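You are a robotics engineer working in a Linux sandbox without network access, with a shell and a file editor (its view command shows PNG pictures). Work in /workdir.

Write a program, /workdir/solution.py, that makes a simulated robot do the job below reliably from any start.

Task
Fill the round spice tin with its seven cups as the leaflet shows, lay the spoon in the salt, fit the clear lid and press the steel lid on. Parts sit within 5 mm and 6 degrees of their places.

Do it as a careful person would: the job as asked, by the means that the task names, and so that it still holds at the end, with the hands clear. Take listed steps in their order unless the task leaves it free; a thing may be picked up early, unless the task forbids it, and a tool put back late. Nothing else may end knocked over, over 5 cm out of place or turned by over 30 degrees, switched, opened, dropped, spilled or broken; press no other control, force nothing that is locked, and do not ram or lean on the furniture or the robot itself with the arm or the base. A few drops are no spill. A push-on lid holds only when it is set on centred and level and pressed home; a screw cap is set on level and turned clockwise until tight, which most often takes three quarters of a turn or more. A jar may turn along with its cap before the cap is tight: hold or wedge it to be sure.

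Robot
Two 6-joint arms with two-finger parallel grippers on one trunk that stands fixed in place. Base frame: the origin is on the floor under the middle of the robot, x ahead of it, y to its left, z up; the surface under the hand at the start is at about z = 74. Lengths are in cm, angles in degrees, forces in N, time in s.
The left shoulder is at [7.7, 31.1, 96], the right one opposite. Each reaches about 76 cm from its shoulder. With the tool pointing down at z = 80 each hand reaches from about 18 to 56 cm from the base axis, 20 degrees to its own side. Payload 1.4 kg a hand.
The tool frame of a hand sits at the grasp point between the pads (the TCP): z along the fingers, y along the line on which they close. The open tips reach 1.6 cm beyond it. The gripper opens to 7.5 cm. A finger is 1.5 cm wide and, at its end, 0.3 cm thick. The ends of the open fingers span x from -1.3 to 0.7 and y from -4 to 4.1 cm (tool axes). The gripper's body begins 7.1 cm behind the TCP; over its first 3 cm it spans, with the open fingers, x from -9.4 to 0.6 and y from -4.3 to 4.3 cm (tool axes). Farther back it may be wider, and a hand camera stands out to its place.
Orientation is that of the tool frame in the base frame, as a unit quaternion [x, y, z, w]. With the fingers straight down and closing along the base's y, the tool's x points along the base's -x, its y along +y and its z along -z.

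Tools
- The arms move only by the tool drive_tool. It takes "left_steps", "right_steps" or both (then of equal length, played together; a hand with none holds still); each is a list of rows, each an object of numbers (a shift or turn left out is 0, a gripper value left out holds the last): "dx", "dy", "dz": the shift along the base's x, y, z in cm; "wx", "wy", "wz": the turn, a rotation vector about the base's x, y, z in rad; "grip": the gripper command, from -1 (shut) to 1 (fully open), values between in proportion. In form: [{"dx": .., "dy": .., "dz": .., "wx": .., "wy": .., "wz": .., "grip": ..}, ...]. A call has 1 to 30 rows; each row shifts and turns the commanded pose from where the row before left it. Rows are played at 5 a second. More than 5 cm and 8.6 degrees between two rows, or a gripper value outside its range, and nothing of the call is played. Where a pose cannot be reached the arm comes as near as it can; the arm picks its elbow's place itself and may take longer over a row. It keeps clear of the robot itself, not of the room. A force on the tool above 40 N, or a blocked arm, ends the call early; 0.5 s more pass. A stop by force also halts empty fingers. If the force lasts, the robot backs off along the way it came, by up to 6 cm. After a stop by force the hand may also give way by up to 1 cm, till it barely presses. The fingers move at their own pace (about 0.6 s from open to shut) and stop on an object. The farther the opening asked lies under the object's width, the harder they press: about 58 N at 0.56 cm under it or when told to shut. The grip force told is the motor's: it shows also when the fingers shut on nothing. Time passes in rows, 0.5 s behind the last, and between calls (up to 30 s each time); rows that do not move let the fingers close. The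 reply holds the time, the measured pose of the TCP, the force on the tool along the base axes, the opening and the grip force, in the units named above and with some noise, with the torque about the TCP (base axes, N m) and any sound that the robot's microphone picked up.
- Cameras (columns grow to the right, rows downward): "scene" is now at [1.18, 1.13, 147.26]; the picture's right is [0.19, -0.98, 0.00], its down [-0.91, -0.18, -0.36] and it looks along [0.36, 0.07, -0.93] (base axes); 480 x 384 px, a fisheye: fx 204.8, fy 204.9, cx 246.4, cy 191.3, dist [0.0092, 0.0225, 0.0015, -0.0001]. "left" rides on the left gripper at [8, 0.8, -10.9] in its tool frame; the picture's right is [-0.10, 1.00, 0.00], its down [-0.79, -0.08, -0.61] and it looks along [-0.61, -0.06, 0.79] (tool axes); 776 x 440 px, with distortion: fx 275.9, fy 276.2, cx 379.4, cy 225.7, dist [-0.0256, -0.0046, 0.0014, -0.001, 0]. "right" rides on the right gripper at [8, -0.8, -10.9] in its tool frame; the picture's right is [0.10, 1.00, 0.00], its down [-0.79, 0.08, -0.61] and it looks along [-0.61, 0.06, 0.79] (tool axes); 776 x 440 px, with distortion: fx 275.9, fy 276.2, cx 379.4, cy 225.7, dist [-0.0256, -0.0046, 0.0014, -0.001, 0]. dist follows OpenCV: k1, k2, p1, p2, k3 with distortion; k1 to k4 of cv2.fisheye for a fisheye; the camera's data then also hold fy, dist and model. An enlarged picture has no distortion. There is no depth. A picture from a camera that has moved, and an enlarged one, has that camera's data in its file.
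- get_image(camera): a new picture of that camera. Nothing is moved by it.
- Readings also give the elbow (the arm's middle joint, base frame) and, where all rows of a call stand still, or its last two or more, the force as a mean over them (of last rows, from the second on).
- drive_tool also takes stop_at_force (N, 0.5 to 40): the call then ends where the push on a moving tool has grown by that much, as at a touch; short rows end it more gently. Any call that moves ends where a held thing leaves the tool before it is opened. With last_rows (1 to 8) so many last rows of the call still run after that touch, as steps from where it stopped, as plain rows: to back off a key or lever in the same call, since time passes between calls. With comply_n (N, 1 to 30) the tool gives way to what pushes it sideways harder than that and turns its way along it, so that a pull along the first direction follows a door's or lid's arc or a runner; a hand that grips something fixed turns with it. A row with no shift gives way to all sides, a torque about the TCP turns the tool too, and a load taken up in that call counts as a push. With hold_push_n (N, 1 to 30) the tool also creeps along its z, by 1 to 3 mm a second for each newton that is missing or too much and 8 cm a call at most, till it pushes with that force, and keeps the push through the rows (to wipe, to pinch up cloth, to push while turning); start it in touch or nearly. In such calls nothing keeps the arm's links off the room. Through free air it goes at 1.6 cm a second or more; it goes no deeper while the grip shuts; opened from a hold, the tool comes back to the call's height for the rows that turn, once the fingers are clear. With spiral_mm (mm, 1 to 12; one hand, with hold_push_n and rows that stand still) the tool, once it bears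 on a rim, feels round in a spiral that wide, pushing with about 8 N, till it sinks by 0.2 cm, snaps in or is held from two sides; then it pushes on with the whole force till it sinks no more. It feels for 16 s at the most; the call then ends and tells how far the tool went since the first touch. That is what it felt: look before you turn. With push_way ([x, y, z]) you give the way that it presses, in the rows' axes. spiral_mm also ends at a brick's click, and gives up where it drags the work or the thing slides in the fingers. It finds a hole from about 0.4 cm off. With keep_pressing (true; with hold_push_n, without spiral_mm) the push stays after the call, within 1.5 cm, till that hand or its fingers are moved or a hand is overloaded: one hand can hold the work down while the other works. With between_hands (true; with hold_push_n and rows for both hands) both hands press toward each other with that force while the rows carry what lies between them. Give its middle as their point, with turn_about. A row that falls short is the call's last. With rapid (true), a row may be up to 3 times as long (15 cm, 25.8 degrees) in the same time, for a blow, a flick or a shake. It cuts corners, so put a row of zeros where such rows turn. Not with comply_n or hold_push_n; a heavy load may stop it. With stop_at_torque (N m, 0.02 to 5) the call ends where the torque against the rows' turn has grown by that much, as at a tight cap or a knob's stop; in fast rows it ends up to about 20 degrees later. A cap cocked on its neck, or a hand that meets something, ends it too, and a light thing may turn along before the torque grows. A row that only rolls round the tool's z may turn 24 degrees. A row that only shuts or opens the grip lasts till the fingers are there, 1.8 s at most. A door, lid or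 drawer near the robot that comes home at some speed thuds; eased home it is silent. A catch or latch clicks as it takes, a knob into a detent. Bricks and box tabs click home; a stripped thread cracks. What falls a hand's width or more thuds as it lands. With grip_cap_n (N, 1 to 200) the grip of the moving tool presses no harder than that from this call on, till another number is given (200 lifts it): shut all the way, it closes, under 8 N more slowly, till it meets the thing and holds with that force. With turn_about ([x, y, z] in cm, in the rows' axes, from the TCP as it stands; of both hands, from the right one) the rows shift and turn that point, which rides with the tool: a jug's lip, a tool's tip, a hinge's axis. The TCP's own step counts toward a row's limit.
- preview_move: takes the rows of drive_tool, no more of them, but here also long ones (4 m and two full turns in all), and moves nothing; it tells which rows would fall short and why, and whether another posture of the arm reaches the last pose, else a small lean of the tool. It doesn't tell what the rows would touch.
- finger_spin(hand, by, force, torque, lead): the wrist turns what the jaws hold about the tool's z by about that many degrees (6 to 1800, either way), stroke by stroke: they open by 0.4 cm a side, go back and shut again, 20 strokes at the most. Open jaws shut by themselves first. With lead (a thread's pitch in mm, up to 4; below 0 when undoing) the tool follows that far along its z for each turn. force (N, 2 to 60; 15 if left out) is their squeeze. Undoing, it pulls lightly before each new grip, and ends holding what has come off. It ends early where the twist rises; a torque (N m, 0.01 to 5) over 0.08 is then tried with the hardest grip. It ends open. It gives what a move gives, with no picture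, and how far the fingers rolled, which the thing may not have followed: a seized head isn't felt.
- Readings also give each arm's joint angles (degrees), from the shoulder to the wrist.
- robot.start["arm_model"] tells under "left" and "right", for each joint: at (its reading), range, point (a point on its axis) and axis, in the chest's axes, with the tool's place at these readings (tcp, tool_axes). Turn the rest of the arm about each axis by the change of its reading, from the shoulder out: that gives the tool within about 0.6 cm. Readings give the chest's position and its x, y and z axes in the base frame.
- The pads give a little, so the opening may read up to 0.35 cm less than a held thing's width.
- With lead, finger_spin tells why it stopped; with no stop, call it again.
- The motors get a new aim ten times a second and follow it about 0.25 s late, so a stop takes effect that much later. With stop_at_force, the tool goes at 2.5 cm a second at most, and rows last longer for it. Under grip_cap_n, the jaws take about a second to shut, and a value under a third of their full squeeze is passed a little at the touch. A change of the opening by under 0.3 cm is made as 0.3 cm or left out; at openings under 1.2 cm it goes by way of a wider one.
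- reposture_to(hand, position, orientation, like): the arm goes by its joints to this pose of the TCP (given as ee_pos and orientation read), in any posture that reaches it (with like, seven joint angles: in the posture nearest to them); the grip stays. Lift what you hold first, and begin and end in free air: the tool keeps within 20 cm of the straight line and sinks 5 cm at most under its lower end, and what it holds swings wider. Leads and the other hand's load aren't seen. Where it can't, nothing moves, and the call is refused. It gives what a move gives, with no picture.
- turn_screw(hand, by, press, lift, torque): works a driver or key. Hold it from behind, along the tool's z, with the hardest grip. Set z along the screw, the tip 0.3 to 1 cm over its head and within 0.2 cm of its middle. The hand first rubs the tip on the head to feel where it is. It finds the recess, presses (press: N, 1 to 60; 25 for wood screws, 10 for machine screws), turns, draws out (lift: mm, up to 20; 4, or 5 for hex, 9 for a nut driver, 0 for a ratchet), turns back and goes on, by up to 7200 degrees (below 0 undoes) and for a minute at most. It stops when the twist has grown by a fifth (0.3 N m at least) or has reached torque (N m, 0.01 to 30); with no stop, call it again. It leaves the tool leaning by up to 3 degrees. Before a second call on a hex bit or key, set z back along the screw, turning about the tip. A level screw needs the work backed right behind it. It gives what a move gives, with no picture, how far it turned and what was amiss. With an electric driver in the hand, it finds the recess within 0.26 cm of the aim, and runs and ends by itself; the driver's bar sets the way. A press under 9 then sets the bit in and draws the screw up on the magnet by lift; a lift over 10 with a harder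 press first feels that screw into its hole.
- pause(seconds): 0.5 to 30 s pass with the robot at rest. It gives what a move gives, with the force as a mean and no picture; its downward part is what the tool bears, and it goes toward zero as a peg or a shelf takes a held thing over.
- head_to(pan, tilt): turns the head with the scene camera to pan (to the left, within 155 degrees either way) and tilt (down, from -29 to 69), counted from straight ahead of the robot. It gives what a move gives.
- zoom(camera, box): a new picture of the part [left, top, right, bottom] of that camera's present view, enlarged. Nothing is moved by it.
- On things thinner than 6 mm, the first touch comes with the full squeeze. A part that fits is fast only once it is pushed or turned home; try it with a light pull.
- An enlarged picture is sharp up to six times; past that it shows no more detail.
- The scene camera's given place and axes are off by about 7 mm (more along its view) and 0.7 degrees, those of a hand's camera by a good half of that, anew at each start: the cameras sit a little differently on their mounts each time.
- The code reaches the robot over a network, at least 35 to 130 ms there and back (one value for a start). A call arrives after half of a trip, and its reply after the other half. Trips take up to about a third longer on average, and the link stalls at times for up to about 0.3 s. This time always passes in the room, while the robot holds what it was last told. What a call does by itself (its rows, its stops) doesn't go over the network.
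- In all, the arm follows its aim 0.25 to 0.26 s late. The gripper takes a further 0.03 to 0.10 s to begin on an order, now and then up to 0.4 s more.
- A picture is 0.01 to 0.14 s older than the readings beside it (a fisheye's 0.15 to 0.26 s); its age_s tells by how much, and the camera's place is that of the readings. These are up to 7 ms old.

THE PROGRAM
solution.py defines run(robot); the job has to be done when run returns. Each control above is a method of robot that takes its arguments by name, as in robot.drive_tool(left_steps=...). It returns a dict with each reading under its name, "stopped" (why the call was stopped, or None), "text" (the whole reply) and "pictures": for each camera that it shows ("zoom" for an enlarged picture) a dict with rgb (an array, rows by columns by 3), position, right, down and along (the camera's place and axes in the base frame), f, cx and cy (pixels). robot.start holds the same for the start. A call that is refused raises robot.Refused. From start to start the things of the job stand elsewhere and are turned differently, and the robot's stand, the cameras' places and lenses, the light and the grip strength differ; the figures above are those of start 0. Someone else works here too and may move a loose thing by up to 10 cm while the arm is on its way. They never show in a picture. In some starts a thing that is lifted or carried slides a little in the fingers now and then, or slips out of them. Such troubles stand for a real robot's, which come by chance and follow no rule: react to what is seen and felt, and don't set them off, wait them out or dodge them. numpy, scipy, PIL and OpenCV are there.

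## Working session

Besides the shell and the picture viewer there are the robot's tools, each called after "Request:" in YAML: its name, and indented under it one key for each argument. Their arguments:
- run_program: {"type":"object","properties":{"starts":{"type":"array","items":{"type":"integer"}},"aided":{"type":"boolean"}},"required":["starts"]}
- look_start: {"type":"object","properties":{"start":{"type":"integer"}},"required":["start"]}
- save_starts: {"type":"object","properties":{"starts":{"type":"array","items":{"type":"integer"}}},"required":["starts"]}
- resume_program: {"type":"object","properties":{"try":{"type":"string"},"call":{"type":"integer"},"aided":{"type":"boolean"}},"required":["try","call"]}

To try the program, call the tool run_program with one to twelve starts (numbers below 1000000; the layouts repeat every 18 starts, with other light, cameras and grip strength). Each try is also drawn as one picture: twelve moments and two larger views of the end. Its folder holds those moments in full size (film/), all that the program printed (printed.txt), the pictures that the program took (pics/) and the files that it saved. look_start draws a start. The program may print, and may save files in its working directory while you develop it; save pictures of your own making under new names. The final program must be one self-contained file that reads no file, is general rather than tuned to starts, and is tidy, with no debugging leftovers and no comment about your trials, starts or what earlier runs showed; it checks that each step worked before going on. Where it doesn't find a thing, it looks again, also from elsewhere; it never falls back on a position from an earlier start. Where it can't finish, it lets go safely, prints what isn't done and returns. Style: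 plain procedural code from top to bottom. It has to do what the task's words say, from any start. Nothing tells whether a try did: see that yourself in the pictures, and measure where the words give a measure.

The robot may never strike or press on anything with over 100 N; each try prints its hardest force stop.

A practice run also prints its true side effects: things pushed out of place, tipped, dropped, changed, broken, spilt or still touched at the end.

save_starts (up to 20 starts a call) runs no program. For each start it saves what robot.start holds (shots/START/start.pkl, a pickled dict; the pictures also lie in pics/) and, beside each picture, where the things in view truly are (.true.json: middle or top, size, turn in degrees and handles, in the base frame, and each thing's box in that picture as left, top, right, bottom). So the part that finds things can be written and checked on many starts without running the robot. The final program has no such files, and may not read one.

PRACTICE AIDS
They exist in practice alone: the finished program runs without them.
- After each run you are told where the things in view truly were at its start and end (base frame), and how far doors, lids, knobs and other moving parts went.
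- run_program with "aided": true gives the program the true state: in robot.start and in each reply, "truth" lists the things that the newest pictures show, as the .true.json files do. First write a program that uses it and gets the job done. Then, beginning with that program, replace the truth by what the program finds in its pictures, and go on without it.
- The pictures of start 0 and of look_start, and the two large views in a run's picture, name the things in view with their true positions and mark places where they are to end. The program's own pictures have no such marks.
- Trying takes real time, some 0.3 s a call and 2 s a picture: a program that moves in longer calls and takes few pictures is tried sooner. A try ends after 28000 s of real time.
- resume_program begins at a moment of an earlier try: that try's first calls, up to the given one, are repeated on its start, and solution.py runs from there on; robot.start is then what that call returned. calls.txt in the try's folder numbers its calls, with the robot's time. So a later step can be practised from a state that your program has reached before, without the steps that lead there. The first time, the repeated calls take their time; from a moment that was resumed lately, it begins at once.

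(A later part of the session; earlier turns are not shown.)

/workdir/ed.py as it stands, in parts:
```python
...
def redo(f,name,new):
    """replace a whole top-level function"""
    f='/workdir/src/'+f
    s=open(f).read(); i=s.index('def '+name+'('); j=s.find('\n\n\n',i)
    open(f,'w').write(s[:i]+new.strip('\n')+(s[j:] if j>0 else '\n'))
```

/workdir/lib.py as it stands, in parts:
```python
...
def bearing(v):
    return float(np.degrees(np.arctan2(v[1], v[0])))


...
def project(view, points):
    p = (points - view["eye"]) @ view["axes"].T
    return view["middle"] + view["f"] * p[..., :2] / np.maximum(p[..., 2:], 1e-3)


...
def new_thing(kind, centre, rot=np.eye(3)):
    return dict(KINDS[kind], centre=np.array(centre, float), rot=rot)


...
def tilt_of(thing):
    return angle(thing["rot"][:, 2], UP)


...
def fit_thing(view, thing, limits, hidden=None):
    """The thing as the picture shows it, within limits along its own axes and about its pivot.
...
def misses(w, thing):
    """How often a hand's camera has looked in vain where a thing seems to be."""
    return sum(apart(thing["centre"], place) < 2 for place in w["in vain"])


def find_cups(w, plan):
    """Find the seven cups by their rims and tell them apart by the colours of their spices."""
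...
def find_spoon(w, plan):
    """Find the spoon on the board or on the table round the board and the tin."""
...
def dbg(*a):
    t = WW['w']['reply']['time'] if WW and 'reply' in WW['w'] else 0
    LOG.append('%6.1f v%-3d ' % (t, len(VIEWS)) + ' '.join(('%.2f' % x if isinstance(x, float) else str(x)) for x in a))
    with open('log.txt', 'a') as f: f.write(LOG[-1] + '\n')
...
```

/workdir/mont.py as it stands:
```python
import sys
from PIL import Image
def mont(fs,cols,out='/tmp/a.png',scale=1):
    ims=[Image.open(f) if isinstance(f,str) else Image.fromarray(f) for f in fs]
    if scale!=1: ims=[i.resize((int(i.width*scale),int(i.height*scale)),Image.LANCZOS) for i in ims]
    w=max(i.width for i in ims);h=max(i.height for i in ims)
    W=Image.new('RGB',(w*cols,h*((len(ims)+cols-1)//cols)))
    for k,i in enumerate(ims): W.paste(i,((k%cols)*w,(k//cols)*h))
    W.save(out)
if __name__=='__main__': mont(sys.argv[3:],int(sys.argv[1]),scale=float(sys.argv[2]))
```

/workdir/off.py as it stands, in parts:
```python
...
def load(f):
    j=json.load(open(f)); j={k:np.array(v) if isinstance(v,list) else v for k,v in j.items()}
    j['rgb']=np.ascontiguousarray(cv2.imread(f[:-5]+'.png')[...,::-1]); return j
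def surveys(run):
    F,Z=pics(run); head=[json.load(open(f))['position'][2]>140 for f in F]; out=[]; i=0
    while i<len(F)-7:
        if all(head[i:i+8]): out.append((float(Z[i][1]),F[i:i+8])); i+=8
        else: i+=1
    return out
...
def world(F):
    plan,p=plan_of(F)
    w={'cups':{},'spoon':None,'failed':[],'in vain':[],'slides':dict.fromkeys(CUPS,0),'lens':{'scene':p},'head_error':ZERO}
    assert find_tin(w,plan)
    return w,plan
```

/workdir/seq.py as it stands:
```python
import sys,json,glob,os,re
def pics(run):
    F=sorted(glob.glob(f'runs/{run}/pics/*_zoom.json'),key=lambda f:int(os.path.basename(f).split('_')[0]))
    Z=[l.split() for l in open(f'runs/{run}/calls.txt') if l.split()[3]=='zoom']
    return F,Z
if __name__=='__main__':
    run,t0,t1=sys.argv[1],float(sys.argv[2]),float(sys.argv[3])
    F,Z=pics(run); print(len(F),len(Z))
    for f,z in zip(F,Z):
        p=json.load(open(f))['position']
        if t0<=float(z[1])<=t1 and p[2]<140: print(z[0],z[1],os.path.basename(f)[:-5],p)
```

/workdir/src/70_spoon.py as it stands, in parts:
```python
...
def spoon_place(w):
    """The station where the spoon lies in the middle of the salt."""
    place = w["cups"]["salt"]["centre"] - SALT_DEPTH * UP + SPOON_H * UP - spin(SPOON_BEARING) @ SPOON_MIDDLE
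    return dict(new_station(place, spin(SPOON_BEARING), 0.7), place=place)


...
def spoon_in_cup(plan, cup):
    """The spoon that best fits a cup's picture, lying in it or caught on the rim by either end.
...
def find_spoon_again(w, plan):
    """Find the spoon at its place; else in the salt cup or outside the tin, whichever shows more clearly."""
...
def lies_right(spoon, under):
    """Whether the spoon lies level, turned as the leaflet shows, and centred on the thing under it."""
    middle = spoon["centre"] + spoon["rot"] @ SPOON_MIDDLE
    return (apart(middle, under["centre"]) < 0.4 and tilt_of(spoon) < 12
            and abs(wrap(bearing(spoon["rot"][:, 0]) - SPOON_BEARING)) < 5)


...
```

```bash
cd /workdir && cat src/60_cups.py src/80_lids.py src/90_run.py
```

```text
# ---------------------------------------------------------------- the cups

CUP_HOLDS = [new_hold("cup", hand, 2 * CUP_R, pitch, grip_point(pitch, inset, 0.9))
             for hand in HANDS for pitch in range(0, 65, 5) for inset in (0.25, 0.6, 0.95)]
SLIDE_HOLDS = [new_hold("cup", hand, SPREAD, pitch, grip_point(pitch, 0.8 - pitch / 57, 0.7))
               for hand in HANDS for pitch in range(10, 60, 5)]


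def place_of(w, name):
    """Where the middle of a cup's rim belongs."""
    middle = w["tin"]["centre"] - (TIN_H - TIN_FLOOR - CUP_H) * UP
    return middle + RING_R * heading(RING[name]) if name in RING else middle


def roomiest_near(w, place):
    """The place, shifted a little away from a cup that stands too near it."""
    options = place + np.array([[x, y, 0] for x in np.linspace(-0.2, 0.2, 21) for y in np.linspace(-0.2, 0.2, 21)])
    gaps = [TIN_R - TIN_WALL - CUP_R - np.linalg.norm(level(options - w["tin"]["centre"]), axis=1)]
    gaps += [np.linalg.norm(level(options - cup["centre"]), axis=1) - 2 * CUP_R for cup in w["cups"].values()]
    return options[np.argmax(np.minimum(np.min(gaps, 0), 0.25) - 0.5 * np.linalg.norm(options - place, axis=1))]


def cup_station(w, centre, rot=np.eye(3)):
    return new_station(centre, any_heading(rot), 0.45 if in_tin(w, centre) else OPEN - 2 * CUP_R)


def move_cup(w, name):
    """Take a cup to its place, or to a spot from which another grip can take it there."""
    cup = w["cups"].pop(name)
    place, stops = roomiest_near(w, place_of(w, name)), free_stops(w, CUP_R, CUP_H, 2)
    end = dict(cup_station(w, place + 0.3 * UP), place=place)
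    if rate(w, CUP_HOLDS, end)["room"].max() < 0.18:
        end["centre"] = place + 1.1 * UP
    move = plan_move(w, CUP_HOLDS, cup_station(w, cup["centre"], cup["rot"]), end, stops)
    show_move(w, name + " cup", move)  #DBG
    w["cups"][name] = cup
    taken = take(w, move, cup, 20)
    del w["cups"][name]
    if taken:
        deliver(w, move, stops, set_in_tin, ((7.4, 0.15), (4.7, 0.1), (1.7, 0.1)))
    else:
        let_go(w, w[move["hold"]["hand"]], move["start"])


def slide_cup(w, name):
    """Slide a cup in the tin the last few millimetres, with the fingertips spread just inside its rim
    and, if the spoon lies in it, to either side of that."""
    cup, turns = w["cups"].pop(name), any_heading(np.eye(3))
    if w["spoon"] and apart(w["spoon"]["centre"], cup["centre"]) < CUP_R:
        turns = turns[np.abs(turns[:, :, 0] @ w["spoon"]["rot"][:, 0]) > 0.92]
    start = rate(w, SLIDE_HOLDS, new_station(cup["centre"], turns, 0))
    move = best_move(SLIDE_HOLDS, dict(start, spare=-1.0), dict(start, centre=place_of(w, name)))
    show_move(w, name + " cup", move)  #DBG
    arm, w["cups"][name] = w[move["hold"]["hand"]], cup
    w["slides"][name] += 1
    reached = reach_for(w, move, cup)
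    del w["cups"][name]
    if reached:
        free = dict(arm)
        set_gap(w, arm, SPREAD)
        truth(w)  #DBG
        settle(w, arm, move["end"], 0, 0.06, lambda height: locate_nearby(w, arm, tin_and_cups(w, arm)))
        slacken(w, arm, free)
        p0 = arm["pos"]  #DBG
        set_gap(w, arm, SPREAD - 1.0)
        dbg("   jump", arm["pos"] - p0)  #DBG
        rise(w, arm, 1.0)
        set_gap(w, arm, SPREAD - 2.5)
    let_go(w, arm, start)


def stands_within(w, name, distance):
    cup = w["cups"][name]
    return tilt_of(cup) < 6 and apart(cup["centre"], place_of(w, name)) < distance


def first_astray(w):
    """The first cup that isn't in its place. The more often one was slid, the less closely it must stand."""
    dbg("SURVEY", w["tin"]["centre"], "%.2f" % w["tin"]["cover"], *["%s %s %.2f" % (n[:3], (c["centre"] - place_of(w, n))[:2], c.get("cover", 0)) for n, c in w["cups"].items() if in_tin(w, c["centre"])])  #DBG
    limits = {name: min(0.28 + 0.04 * count, 0.45) for name, count in w["slides"].items()}
    return next((name for name in CUPS if not stands_within(w, name, limits[name])), None)


def fill_tin(w):
    """Put the cups in, in the leaflet's order, looking over all of them after each move."""
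    moves = dict.fromkeys(CUPS, 0)
    survey(w, lambda w, plan: find_cups(w, plan) and find_spoon(w, plan))
    while len(w["cups"]) == len(CUPS):
        name = first_astray(w)
        if not name:
            return True
        moves[name] += 1
        if moves[name] > 12:
            break
        if stands_within(w, name, 2.0):
            slide_cup(w, name)
        else:
            move_cup(w, name)
        survey(w, find_cups)
    return False


# ---------------------------------------------------------------- the lids

def lid_place(w, kind):
    """The station where a lid rests in or on the tin."""
    place = w["tin"]["centre"] + LIDS[kind]["home"] * UP
    return dict(new_station(place, any_heading(np.eye(3)), 2), place=place)


def fit_at_any_depth(view, thing, reach, tilt, least):
    """The thing as the head camera shows it, sought at several depths along the line of sight."""
    heights = thing["centre"][2] + np.linspace(-reach, reach, int(4 * reach) + 1)
    best = best_fit(view, [slid_to(view, thing, z) for z in heights], (reach, reach, 0.3, tilt, tilt, 0), 0)
    if not best:
        return None
    heights = best["centre"][2] + np.array([-0.5, 0, 0.5])
    return best_fit(view, [slid_to(view, best, z) for z in heights], (0.5, 0.5, 0.3, 2, 2, 0), least)


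def locate_lid(w, arm, high):
    """Tie the hand's pose to the head camera's picture of the held lid, which hides the tin from the
    hand's camera; from high up, also see that the tin is still there. Tells whether all was seen."""
    lid, (reach, tilt) = held_thing(arm), (2, 9) if high else (0.5, 3)
    view = scene_view(w, np.r_[around(lid, (reach + 0.5,) * 3 + (0, 0, 0)), around(w["tin"], (1, 1, 1, 0, 0, 0))])
    seen = fit_at_any_depth(view, lid, reach, tilt, 0.55)
    tin = fit_thing(view, w["tin"], (1, 1, 0, 0, 0, 0))
    dbg("lid seen", seen and seen["cover"], "tin", tin["cover"], tin["centre"] - w["tin"]["centre"])  #DBG
    if not (holding(arm) and seen) or high and (tin["cover"] < 0.25 or apart(tin["centre"], w["tin"]["centre"]) > 0.3):
        return False
    correct(arm, dict(lid, rot=swing(UP, lid["rot"][:, 2])), dict(seen, rot=swing(UP, seen["rot"][:, 2])))
    return True


def press_home(w, arm):
    """Press on the held lid, step by step harder till it snaps or the tin slides, and ease off again.
    The push leans toward the shoulder, since the soft arm bends outward under it."""
    start = arm["pos"]
    way = -unit(UP + 0.2 * unit(level(start - arm["shoulder"])))
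    for force in (8, 12, 17, 23, 30):
        push_down(w, arm, force, 14, way)
        dbg("PRESS", force, w["reply"][arm["hand"] + "_ft_force"], held_thing(arm)["centre"] - w["tin"]["centre"])  #DBG
        if w["snapped"] and force > 8 or apart(arm["pos"], start) > 0.8:
            break
    push_down(w, arm, 2, 28, way)
    dbg("PRESS", 2, w["reply"][arm["hand"] + "_ft_force"], held_thing(arm)["centre"] - w["tin"]["centre"])  #DBG
    truth(w)  #DBG


def set_on_rim(w, arm, station):
    """Bring the held steel lid centred and level over the tin, lower it and press it home. If its skirt
    catches on the rim, that tells its height, and so the camera's error. Tells whether it went on."""
    rated = rate(w, [arm["hold"]], station)
    station = dict(station, rot=rated["rots"][0])
    if rated["room"][0] < -0.3 or not (travel(w, arm, *pose_over(arm, station, 6.5)) and sight_held(w, arm)):
        return False
    if not approach(w, arm, station, ((6.5, 0.4), (3.3, 0.08)), lambda height: locate_lid(w, arm, height > 5)):
        return False
    felt = ZERO
    for _ in range(4):
        go(w, arm, *pose_over(arm, station, 1.5), 0.08)
        truth(w)  #DBG
        creep(w, arm, *pose_over(arm, station, -0.1), 0.45)
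        if not locate_lid(w, arm, False):
            break
        arm["offset"] = arm["offset"] + felt
        lid = held_thing(arm)
        highest = lid["centre"][2] - station["place"][2] + TIN_R * size(level(lid["rot"][:, 2]))
        dbg("lid down", lid["centre"] - station["place"], np.degrees(lid["rot"][:2, 2]), highest, w["reply"][arm["hand"] + "_ft_force"])  #DBG
        truth(w)  #DBG
        if w["snapped"] or highest < SKIRT_OVERLAP - 0.3:
            press_home(w, arm)
            return True
        sight = lid["centre"] - w["lens"]["scene"]["position"]
        error = (SKIRT_OVERLAP - highest) * sight / sight[2]
        arm["offset"], felt = arm["offset"] + error, felt + error
    return False


def lid_on_tin(w, kind):
    """The lid as the head camera shows it on the tin, and whether it is "seated" there; or None."""
    for hand in HANDS:
        park(w, w[hand])
    home = new_thing(kind, lid_place(w, kind)["place"])
    view = scene_view(w, around(home, (4, 4, 3, 0, 0, 0)))
    lid = (fit_in_tin(w, view, home, 0.4, 0.2) if lies_inside(w, home)
           else fit_thing(view, home, (0.6, 0.6, 0.3, 2, 2, 0)))
    seated = lid["cover"] > 0.7
    dbg("SEATED?", lid["cover"], lid["centre"] - home["centre"])  #DBG
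    if not seated:
        lid = fit_at_any_depth(view, dict(home, centre=home["centre"] + UP), 2.5, 12, 0.5)
    dbg("ON TIN", *([lid["cover"], lid["centre"] - lid_place(w, kind)["place"], tilt_of(lid), has_knob(view, lid, kind)] if lid else []))  #DBG
    return dict(lid, seated=seated) if lid and has_knob(view, lid, kind) else None


def lid_holds(kind):
    return [new_hold(kind, hand, KNOB_WIDTH, pitch, grip_point(pitch, 0.7, 1.1), at=LIDS[kind]["knob"] * UP,
                     odd=pitch / 200) for hand in HANDS for pitch in range(0, 45, 5)]


def move_lid(w, kind, lid, put, *how):
    """Take a lid by its knob and put it on the tin."""
    start = new_station(lid["centre"], any_heading(lid["rot"]), 3)
    move = plan_move(w, lid_holds(kind), start, lid_place(w, kind), [])
    show_move(w, {"clear lid": "clear inner lid", "steel lid": "spice tin lid"}[kind], move)  #DBG
    if take(w, move, lid, 45):
        deliver(w, move, [], put, *how)
    else:
        let_go(w, w[move["hold"]["hand"]], start)


def fit_clear_lid(w):
    """Put the clear lid in, till it is seen to lie level on the cups."""
    lid = None
    for _ in range(5):
        if not lid and not survey(w, find_lid, "clear lid"):
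            break
        move_lid(w, "clear lid", lid or w["clear lid"], set_in_tin, ((6.5, 0.2), (3.3, 0.1)))
        lid = lid_on_tin(w, "clear lid")
        if lid and lid["seated"]:
            return True
    return False


def fit_steel_lid(w):
    """Put the steel lid on, till it is heard to snap home and seen to lie level."""
    lid, w["snapped"] = None, False
    for _ in range(5):
        if not lid and not survey(w, find_lid, "steel lid"):
            break
        move_lid(w, "steel lid", lid or w["steel lid"], set_on_rim)
        lid = lid_on_tin(w, "steel lid")
        if w["snapped"]:
            return bool(lid and lid["seated"])
    return False


# ---------------------------------------------------------------- the job

def truth(w):  #DBG
    T = {t["name"]: t for t in w["reply"].get("truth", [])}  #DBG
    w.setdefault("T", {}).update(T)  #DBG
    if w.get("now") in T and "round spice tin" in w["T"]:  #DBG
        t, tin = T[w["now"]], w["T"]["round spice tin"]  #DBG
        dbg("   truth", np.array(t["centre"]) - tin["centre"] + w["tin"]["centre"] + ({"little spice spoon": 0.45, "clear inner lid": -0.65, "spice tin lid": -0.25}.get(w["now"], 2) - 3.4) * UP - (1.15 * heading(t["yaw"]) if "spoon" in w["now"] else 0), t["tilt"], t["yaw"], "tin", tin["centre"])  #DBG
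def show_move(w, name, move):  #DBG
    w["now"], h = name, move["hold"]  #DBG
    dbg("====", name, h["hand"], "pitch %.0f yaw %.0f w %.1f" % (np.degrees(np.arcsin(-h["rot"][0, 2])), yaw_of(h["rot"].T), h["width"]), h["centre"], "room %.2f" % move["room"], move["start"]["centre"], "%.0f" % bearing(move["start"]["rot"][:, 0]), "->", move["end"]["centre"], "%.0f" % bearing(move["end"]["rot"][:, 0]), "TIN" if in_tin(w, move["end"]["centre"]) else "STOP")  #DBG
def new_world(robot):
    """All that the program knows: both arms, the cameras and the things as last seen."""
    w = {"robot": robot, "lens": dict(robot.start["pictures"]), "head": None, "cups": {}, "spoon": None,
         "failed": [], "in vain": [], "slides": dict.fromkeys(CUPS, 0), "snapped": False}
    WW["w"] = w  #DBG
    for hand in HANDS:
        w[hand] = read_arm(robot.start["arm_model"][hand], np.array(robot.start["chest position"]))
    note(w, robot.start)
    for hand, other in zip(HANDS, HANDS[::-1]):
        arm, picture = w[hand], w["lens"][hand]
        eye = (picture["position"] - arm["pos"]) @ arm["rot"]
        arm.update(hand=hand, other=other, parked=False, loaded=False,
                   offset=ZERO, tilt=np.eye(3), offsets=[ZERO], slack=np.zeros(6), sent=np.zeros(6),
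                   fingers=[], eye=eye, eye_as_read=eye, axes=camera_axes(picture) @ arm["rot"])
    return w


def clear_hands(w):
    """Set down what a hand still holds where it took it from, and take both hands out of the way."""
    for hand in HANDS:
        arm = w[hand]
        if arm["loaded"]:
            set_on_ground(w, arm, arm["source"])
            let_go(w, arm, arm["source"])
        park(w, arm)


def run(robot):
    """Do the steps in their order, each only once the one before is seen to have worked."""
    w = new_world(robot)
    steps = {"the cups in the tin": fill_tin, "the spoon in the salt": lay_spoon,
             "the clear lid fitted": fit_clear_lid, "the steel lid pressed on": fit_steel_lid}
    undone = list(steps)
    try:
        for name, step in steps.items():
            if not step(w):
                break
            undone.remove(name)
    except robot.Refused as refusal:
        print("The robot refused a call:", refusal)
    clear_hands(w)
    print("Not done: " + ", ".join(undone) if undone else "Done.")
```

```bash
cd /workdir && cat ed.py && python3 - <<'EOF'
from ed import *
redo('70_spoon.py','find_spoon_again','''def find_spoon_again(w, plan):
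    """Find the spoon at its place; else in the salt cup or outside the tin, whichever shows more clearly."""
    if not find_cups(w, plan):
        return False
    place, salt = spoon_place(w), w["cups"]["salt"]
    flat = w["spoon"] = fit_thing(plan, new_thing("spoon", place["place"], place["turns"][0]), (0.6, 0.6, 0.1, 0, 0, 14))
    dbg("flat?", w["spoon"]["cover"], w["spoon"]["centre"] - place["place"], bearing(w["spoon"]["rot"][:, 0]))  #DBG
    if flat["cover"] < 0.6 or not lies_right(flat, salt):
        inside = spoon_in_cup(plan, salt)
        dbg("in salt?", *([inside["cover"], inside["centre"] - place["place"], bearing(inside["rot"][:, 0]), tilt_of(inside)] if inside else []))  #DBG
        outside = w["spoon"]["cover"] - 0.15 * misses(w, w["spoon"]) if find_spoon(w, plan) else 0
        if inside and inside["cover"] > max(outside - 0.1, 0.52):
            w["spoon"] = flat if flat["cover"] > max(inside["cover"] - 0.05, 0.6) else inside
    return bool(w["spoon"])
''')
EOF
grep -h -A1 "flat?" runs/0[67]*/log.txt | grep -v "^--" | grep -B1 "in salt" | grep -v "^--" | cut -c1-110 | paste - - | awk '$4>0.5' | head -40; ls runs/074_start90141; python3 seq.py 074_start90141 0 2000 | tail -30
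```

```text
def sub(f,a,b):
    f='/workdir/src/'+f
    s=open(f).read(); assert s.count(a)==1,(f,a,s.count(a)); open(f,'w').write(s.replace(a,b))
def redo(f,name,new):
    """replace a whole top-level function"""
    f='/workdir/src/'+f
    s=open(f).read(); i=s.index('def '+name+'('); j=s.find('\n\n\n',i)
    open(f,'w').write(s[:i]+new.strip('\n')+(s[j:] if j>0 else '\n'))
1153.7 v2   flat? 0.75 [-0.08 -0.14  0.03] -84.75	1153.7 v2   in salt? 0.72321343 [-0.06 -0.07  0.01] -87.61 7.89
1153.7 v4   flat? 0.75 [-0.05 -0.13 -0.  ] -84.96	1153.7 v4   in salt? 0.6992774 [-0.07 -0.08  0.02] -87.97 8.78
calls.txt
film
film.png
pics
printed.txt
solution.py
429 529.6 471_zoom [44.53, -0.5, 89.14]
430 529.9 472_zoom [44.52, -0.53, 89.16]
435 535.1 477_zoom [44.59, -0.18, 89.18]
436 535.4 478_zoom [44.59, -0.18, 89.17]
438 537.1 480_zoom [44.32, -0.41, 88.89]
439 537.4 481_zoom [44.36, -0.4, 88.93]
442 540.1 484_zoom [44.51, -0.38, 86.61]
443 540.3 485_zoom [44.36, -0.47, 86.56]
445 541.5 487_zoom [44.56, -0.44, 86.38]
446 541.8 488_zoom [44.56, -0.44, 86.38]
451 547.7 493_zoom [44.51, -0.51, 86.38]
452 548.0 494_zoom [44.49, -0.47, 86.27]
481 592.5 525_zoom [33.73, -0.57, 93.58]
488 603.4 532_zoom [42.73, -3.11, 87.65]
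492 606.6 536_zoom [42.89, -3.27, 88.14]
494 607.8 538_zoom [42.92, -3.16, 88.26]
496 609.0 540_zoom [42.94, -2.96, 88.22]
500 612.4 544_zoom [42.91, -3.11, 85.32]
533 660.9 579_zoom [53.44, 24.14, 88.85]
534 661.4 580_zoom [53.43, 24.14, 88.83]
539 666.8 585_zoom [53.84, 24.58, 85.21]
542 669.3 588_zoom [53.78, 24.81, 83.23]
552 683.6 598_zoom [54.03, 25.08, 86.1]
577 729.8 624_zoom [26.8, -16.22, 91.49]
582 735.2 630_zoom [26.33, -16.58, 87.36]
585 737.5 633_zoom [26.55, -16.59, 85.66]
596 751.8 644_zoom [26.86, -16.51, 88.51]
612 780.1 661_zoom [26.86, -12.06, 95.82]
626 807.7 675_zoom [28.66, 0.5, 95.95]
651 841.5 701_zoom [29.94, -8.26, 98.7]
```

```bash
cd /workdir && cat off.py; cat pm.py; cat build.py; cat src/05_dbg.txt; python3 - <<'EOF'
import pickle,glob
s=pickle.load(open(sorted(glob.glob('shots/*/start.pkl'))[0],'rb'))
print(s['arm_model']['left']['range'], s['arm_model']['right']['range'])
EOF
```

```text
import sys,json,glob,os,cv2,pickle,copy,numpy as np
from lib import *
from seq import pics
def load(f):
    j=json.load(open(f)); j={k:np.array(v) if isinstance(v,list) else v for k,v in j.items()}
    j['rgb']=np.ascontiguousarray(cv2.imread(f[:-5]+'.png')[...,::-1]); return j
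def surveys(run):
    F,Z=pics(run); head=[json.load(open(f))['position'][2]>140 for f in F]; out=[]; i=0
    while i<len(F)-7:
        if all(head[i:i+8]): out.append((float(Z[i][1]),F[i:i+8])); i+=8
        else: i+=1
    return out
def plan_of(F):
    P=[load(f) for f in F]; tiles=[new_view(p,p['position'],camera_axes(p)) for p in P]
    return plan_view(tiles[0]['eye'],tiles),P[0]
def world(F):
    plan,p=plan_of(F)
    w={'cups':{},'spoon':None,'failed':[],'in vain':[],'slides':dict.fromkeys(CUPS,0),'lens':{'scene':p},'head_error':ZERO}
    assert find_tin(w,plan)
    return w,plan
import sys,cv2,numpy as np
from mont import mont
run,cols=sys.argv[1],int(sys.argv[2]); W=1560//cols; ims=[]
for n in sys.argv[3:]:
    im=cv2.imread(f'runs/{run}/pics/{int(n):03d}_zoom.png')[...,::-1]; im=(255*(im/255.)**0.7).astype(np.uint8)
    k=min(W/im.shape[1],W*.7/im.shape[0]); im=cv2.resize(im,None,fx=k,fy=k,interpolation=cv2.INTER_AREA)
    cv2.putText(im,n,(4,16),0,0.6,(255,255,0),2); ims.append(im)
mont(ims,cols)
import sys,glob,re
final='--final' in sys.argv
extra=[a for a in sys.argv[1:] if a.endswith('.py')]
s=''.join(open(f).read() for f in sorted(glob.glob('src/*.py')))
if final:
    s='\n'.join(l for l in s.split('\n') if '#DBG' not in l)
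else:
    s+=''.join('\n\n'+open(f).read() for f in extra)
    s=s.replace('def run(robot):','def real_run(robot):')+'\n\n'+open('src/05_dbg.txt').read()
open('lib.py' if '--lib' in sys.argv else 'solution.py','w').write(s)
import pickle, time, traceback
np.set_printoptions(precision=2, suppress=True, linewidth=220)
VIEWS = []
LOG = []
WW = {}
def keep(view):
    view["marks"] = []
    d = {k: x for k, x in view.items() if k not in ('tones', 'rgb', 'edges')}
    d['jpg'] = cv2.imencode('.jpg', view['rgb'], [cv2.IMWRITE_JPEG_QUALITY, 93, cv2.IMWRITE_JPEG_SAMPLING_FACTOR, cv2.IMWRITE_JPEG_SAMPLING_FACTOR_444])[1]
    VIEWS.append(d)
def dbg(*a):
    t = WW['w']['reply']['time'] if WW and 'reply' in WW['w'] else 0
    LOG.append('%6.1f v%-3d ' % (t, len(VIEWS)) + ' '.join(('%.2f' % x if isinstance(x, float) else str(x)) for x in a))
    with open('log.txt', 'a') as f: f.write(LOG[-1] + '\n')
def dump():
    pickle.dump(VIEWS, open('views.pkl', 'wb'))
MODEL = {'left': {'at': [-33.03, 5.07, 0.0, 101.58, 72.81, 90.42, -33.05], 'range': [[-148.0, 173.0], [-88.0, 118.0], [0.0, 0.0], [2.0, 175.0], [-88.0, 88.0], [2.0, 178.0], [-118.0, 118.0]], 'point': [[6.0, 30.0, -4.09], [7.68, 31.09, 0.0], [7.68, 31.09, 0.0], [9.63, 32.36, 26.3], [30.75, 46.09, 25.02], [34.12, 48.28, 17.66], [30.83, 46.17, 14.09]], 'axis': [[0.0, 0.0, -1.0], [-0.545, 0.8384, 0.0], [0.0, 0.0, 0.0], [-0.545, 0.8384, 0.0], [-0.545, 0.8384, 0.0], [0.8384, 0.545, 0.0094], [-0.0039, -0.0112, 0.9999]], 'slides': [False, False, False, False, False, False, False], 'tcp': [26.48, 46.32, 0.98], 'tool_axes': [[-1.0, 0.0003, -0.0039], [0.0003, 0.9999, 0.0112], [0.0039, 0.0112, -0.9999]]}, 'right': {'at': [31.77, 17.0, 0.0, 87.02, 75.86, 89.55, 31.88], 'range': [[-148.0, 173.0], [-88.0, 118.0], [0.0, 0.0], [2.0, 175.0], [-88.0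, 88.0], [2.0, 178.0], [-118.0, 118.0]], 'point': [[6.0, -30.0, -4.09], [7.7, -28.94, 0.0], [7.7, -28.94, 0.0], [14.26, -24.88, 25.25], [35.71, -11.6, 25.13], [39.08, -9.52, 17.74], [35.71, -11.57, 14.2]], 'axis': [[0.0, 0.0, 1.0], [-0.5265, 0.8502, 0.0], [0.0, 0.0, 0.0], [-0.5265, 0.8502, 0.0], [-0.5265, 0.8502, 0.0], [-0.8502, -0.5265, -0.002], [-0.0025, 0.0078, -1.0]], 'slides': [False, False, False, False, False, False, False], 'tcp': [31.28, -11.46, 1.11], 'tool_axes': [[-1.0, 0.0019, 0.0025], [0.002, 1.0, 0.0078], [-0.0025, 0.0078, -1.0]]}}
class Patched:
    def __init__(self, robot):
        self.r = robot
        pics = {}
        for c in ("scene", "left", "right"):
            reply = robot.get_image(camera=c); pics[c] = reply["pictures"][c]
        self.start = dict(robot.start, **robot.pause(seconds=0.5))
        self.start.update(arm_model=MODEL, pictures=pics)
    def __getattr__(self, k): return getattr(self.r, k)
def run(robot):
    try:
        if "arm_model" not in robot.start or len(robot.start.get("pictures", {})) < 3: robot = Patched(robot)
        real_run(robot)
    except BaseException:
        dbg(traceback.format_exc()); print(traceback.format_exc()[-900:])
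    import resource
    dbg('END', 'mem', resource.getrusage(resource.RUSAGE_SELF).ru_maxrss // 1024, 'cpu', time.process_time())
    dump()
[[-148.0, 173.0], [-88.0, 118.0], [0.0, 0.0], [2.0, 175.0], [-88.0, 88.0], [2.0, 178.0], [-118.0, 118.0]] [[-148.0, 173.0], [-88.0, 118.0], [0.0, 0.0], [2.0, 175.0], [-88.0, 88.0], [2.0, 178.0], [-118.0, 118.0]]
```

```bash
cd /workdir && python3 pm.py 074_start90141 3 644 661 675 && cp /tmp/a.png /tmp/b.png && python3 - <<'EOF'
from off import *
S=surveys('074_start90141')
print([t for t,F in S])
w,plan=world(S[-3][1])
px=project(plan,np.array([37.7,-7.5,76.7])).astype(int)
im=plan['rgb'][px[1]-130:px[1]+90,px[0]-150:px[0]+150]
im=(255*(im/255.)**0.7).astype(np.uint8)
cv2.imwrite('/tmp/a.png',cv2.resize(im,None,fx=3,fy=3,interpolation=cv2.INTER_CUBIC)[...,::-1])
EOF
sed -n 595,660p runs/074_start90141/calls.txt | cut -c1-150
```

```text
[12.8, 117.4, 182.9, 262.6, 340.6, 405.3, 488.1, 580.3, 645.9, 716.8, 766.5, 790.9, 819.9, 826.0, 854.9, 860.9, 866.9]
595 751.7 s drive_tool
596 751.8 s zoom
597 754.3 s drive_tool
598 756.1 s drive_tool
599 762.7 s drive_tool
600 764.7 s drive_tool
601 766.5 s drive_tool
602 766.5 s zoom
603 766.6 s zoom
604 766.7 s zoom
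605 766.8 s zoom
606 766.9 s zoom
607 767.0 s zoom
608 767.0 s zoom
609 767.1 s zoom
610 777.6 s drive_tool
611 780.0 s drive_tool
612 780.1 s zoom
613 786.9 s drive_tool
614 789.2 s drive_tool
615 790.8 s drive_tool
616 790.9 s zoom
617 791.0 s zoom
618 791.1 s zoom
619 791.2 s zoom
620 791.2 s zoom
621 791.3 s zoom
622 791.4 s zoom
623 791.5 s zoom
624 804.2 s drive_tool
625 807.5 s drive_tool
626 807.7 s zoom
627 814.6 s drive_tool
628 818.2 s drive_tool
629 819.8 s drive_tool
630 819.9 s zoom
631 820.0 s zoom
632 820.0 s zoom
633 820.1 s zoom
634 820.2 s zoom
635 820.3 s zoom
636 820.4 s zoom
637 820.5 s zoom
638 824.8 s head_to
639 825.9 s pause
640 826.0 s get_image
641 826.0 s zoom
642 826.1 s zoom
643 826.2 s zoom
644 826.3 s zoom
645 826.4 s zoom
646 826.5 s zoom
647 826.6 s zoom
648 826.6 s zoom
649 839.0 s drive_tool
650 841.4 s drive_tool
651 841.5 s zoom
652 848.3 s drive_tool
653 850.9 s drive_tool
654 852.5 s drive_tool
655 853.7 s head_to
656 854.8 s pause
657 854.9 s get_image
658 854.9 s zoom
659 855.0 s zoom
660 855.1 s zoom
```

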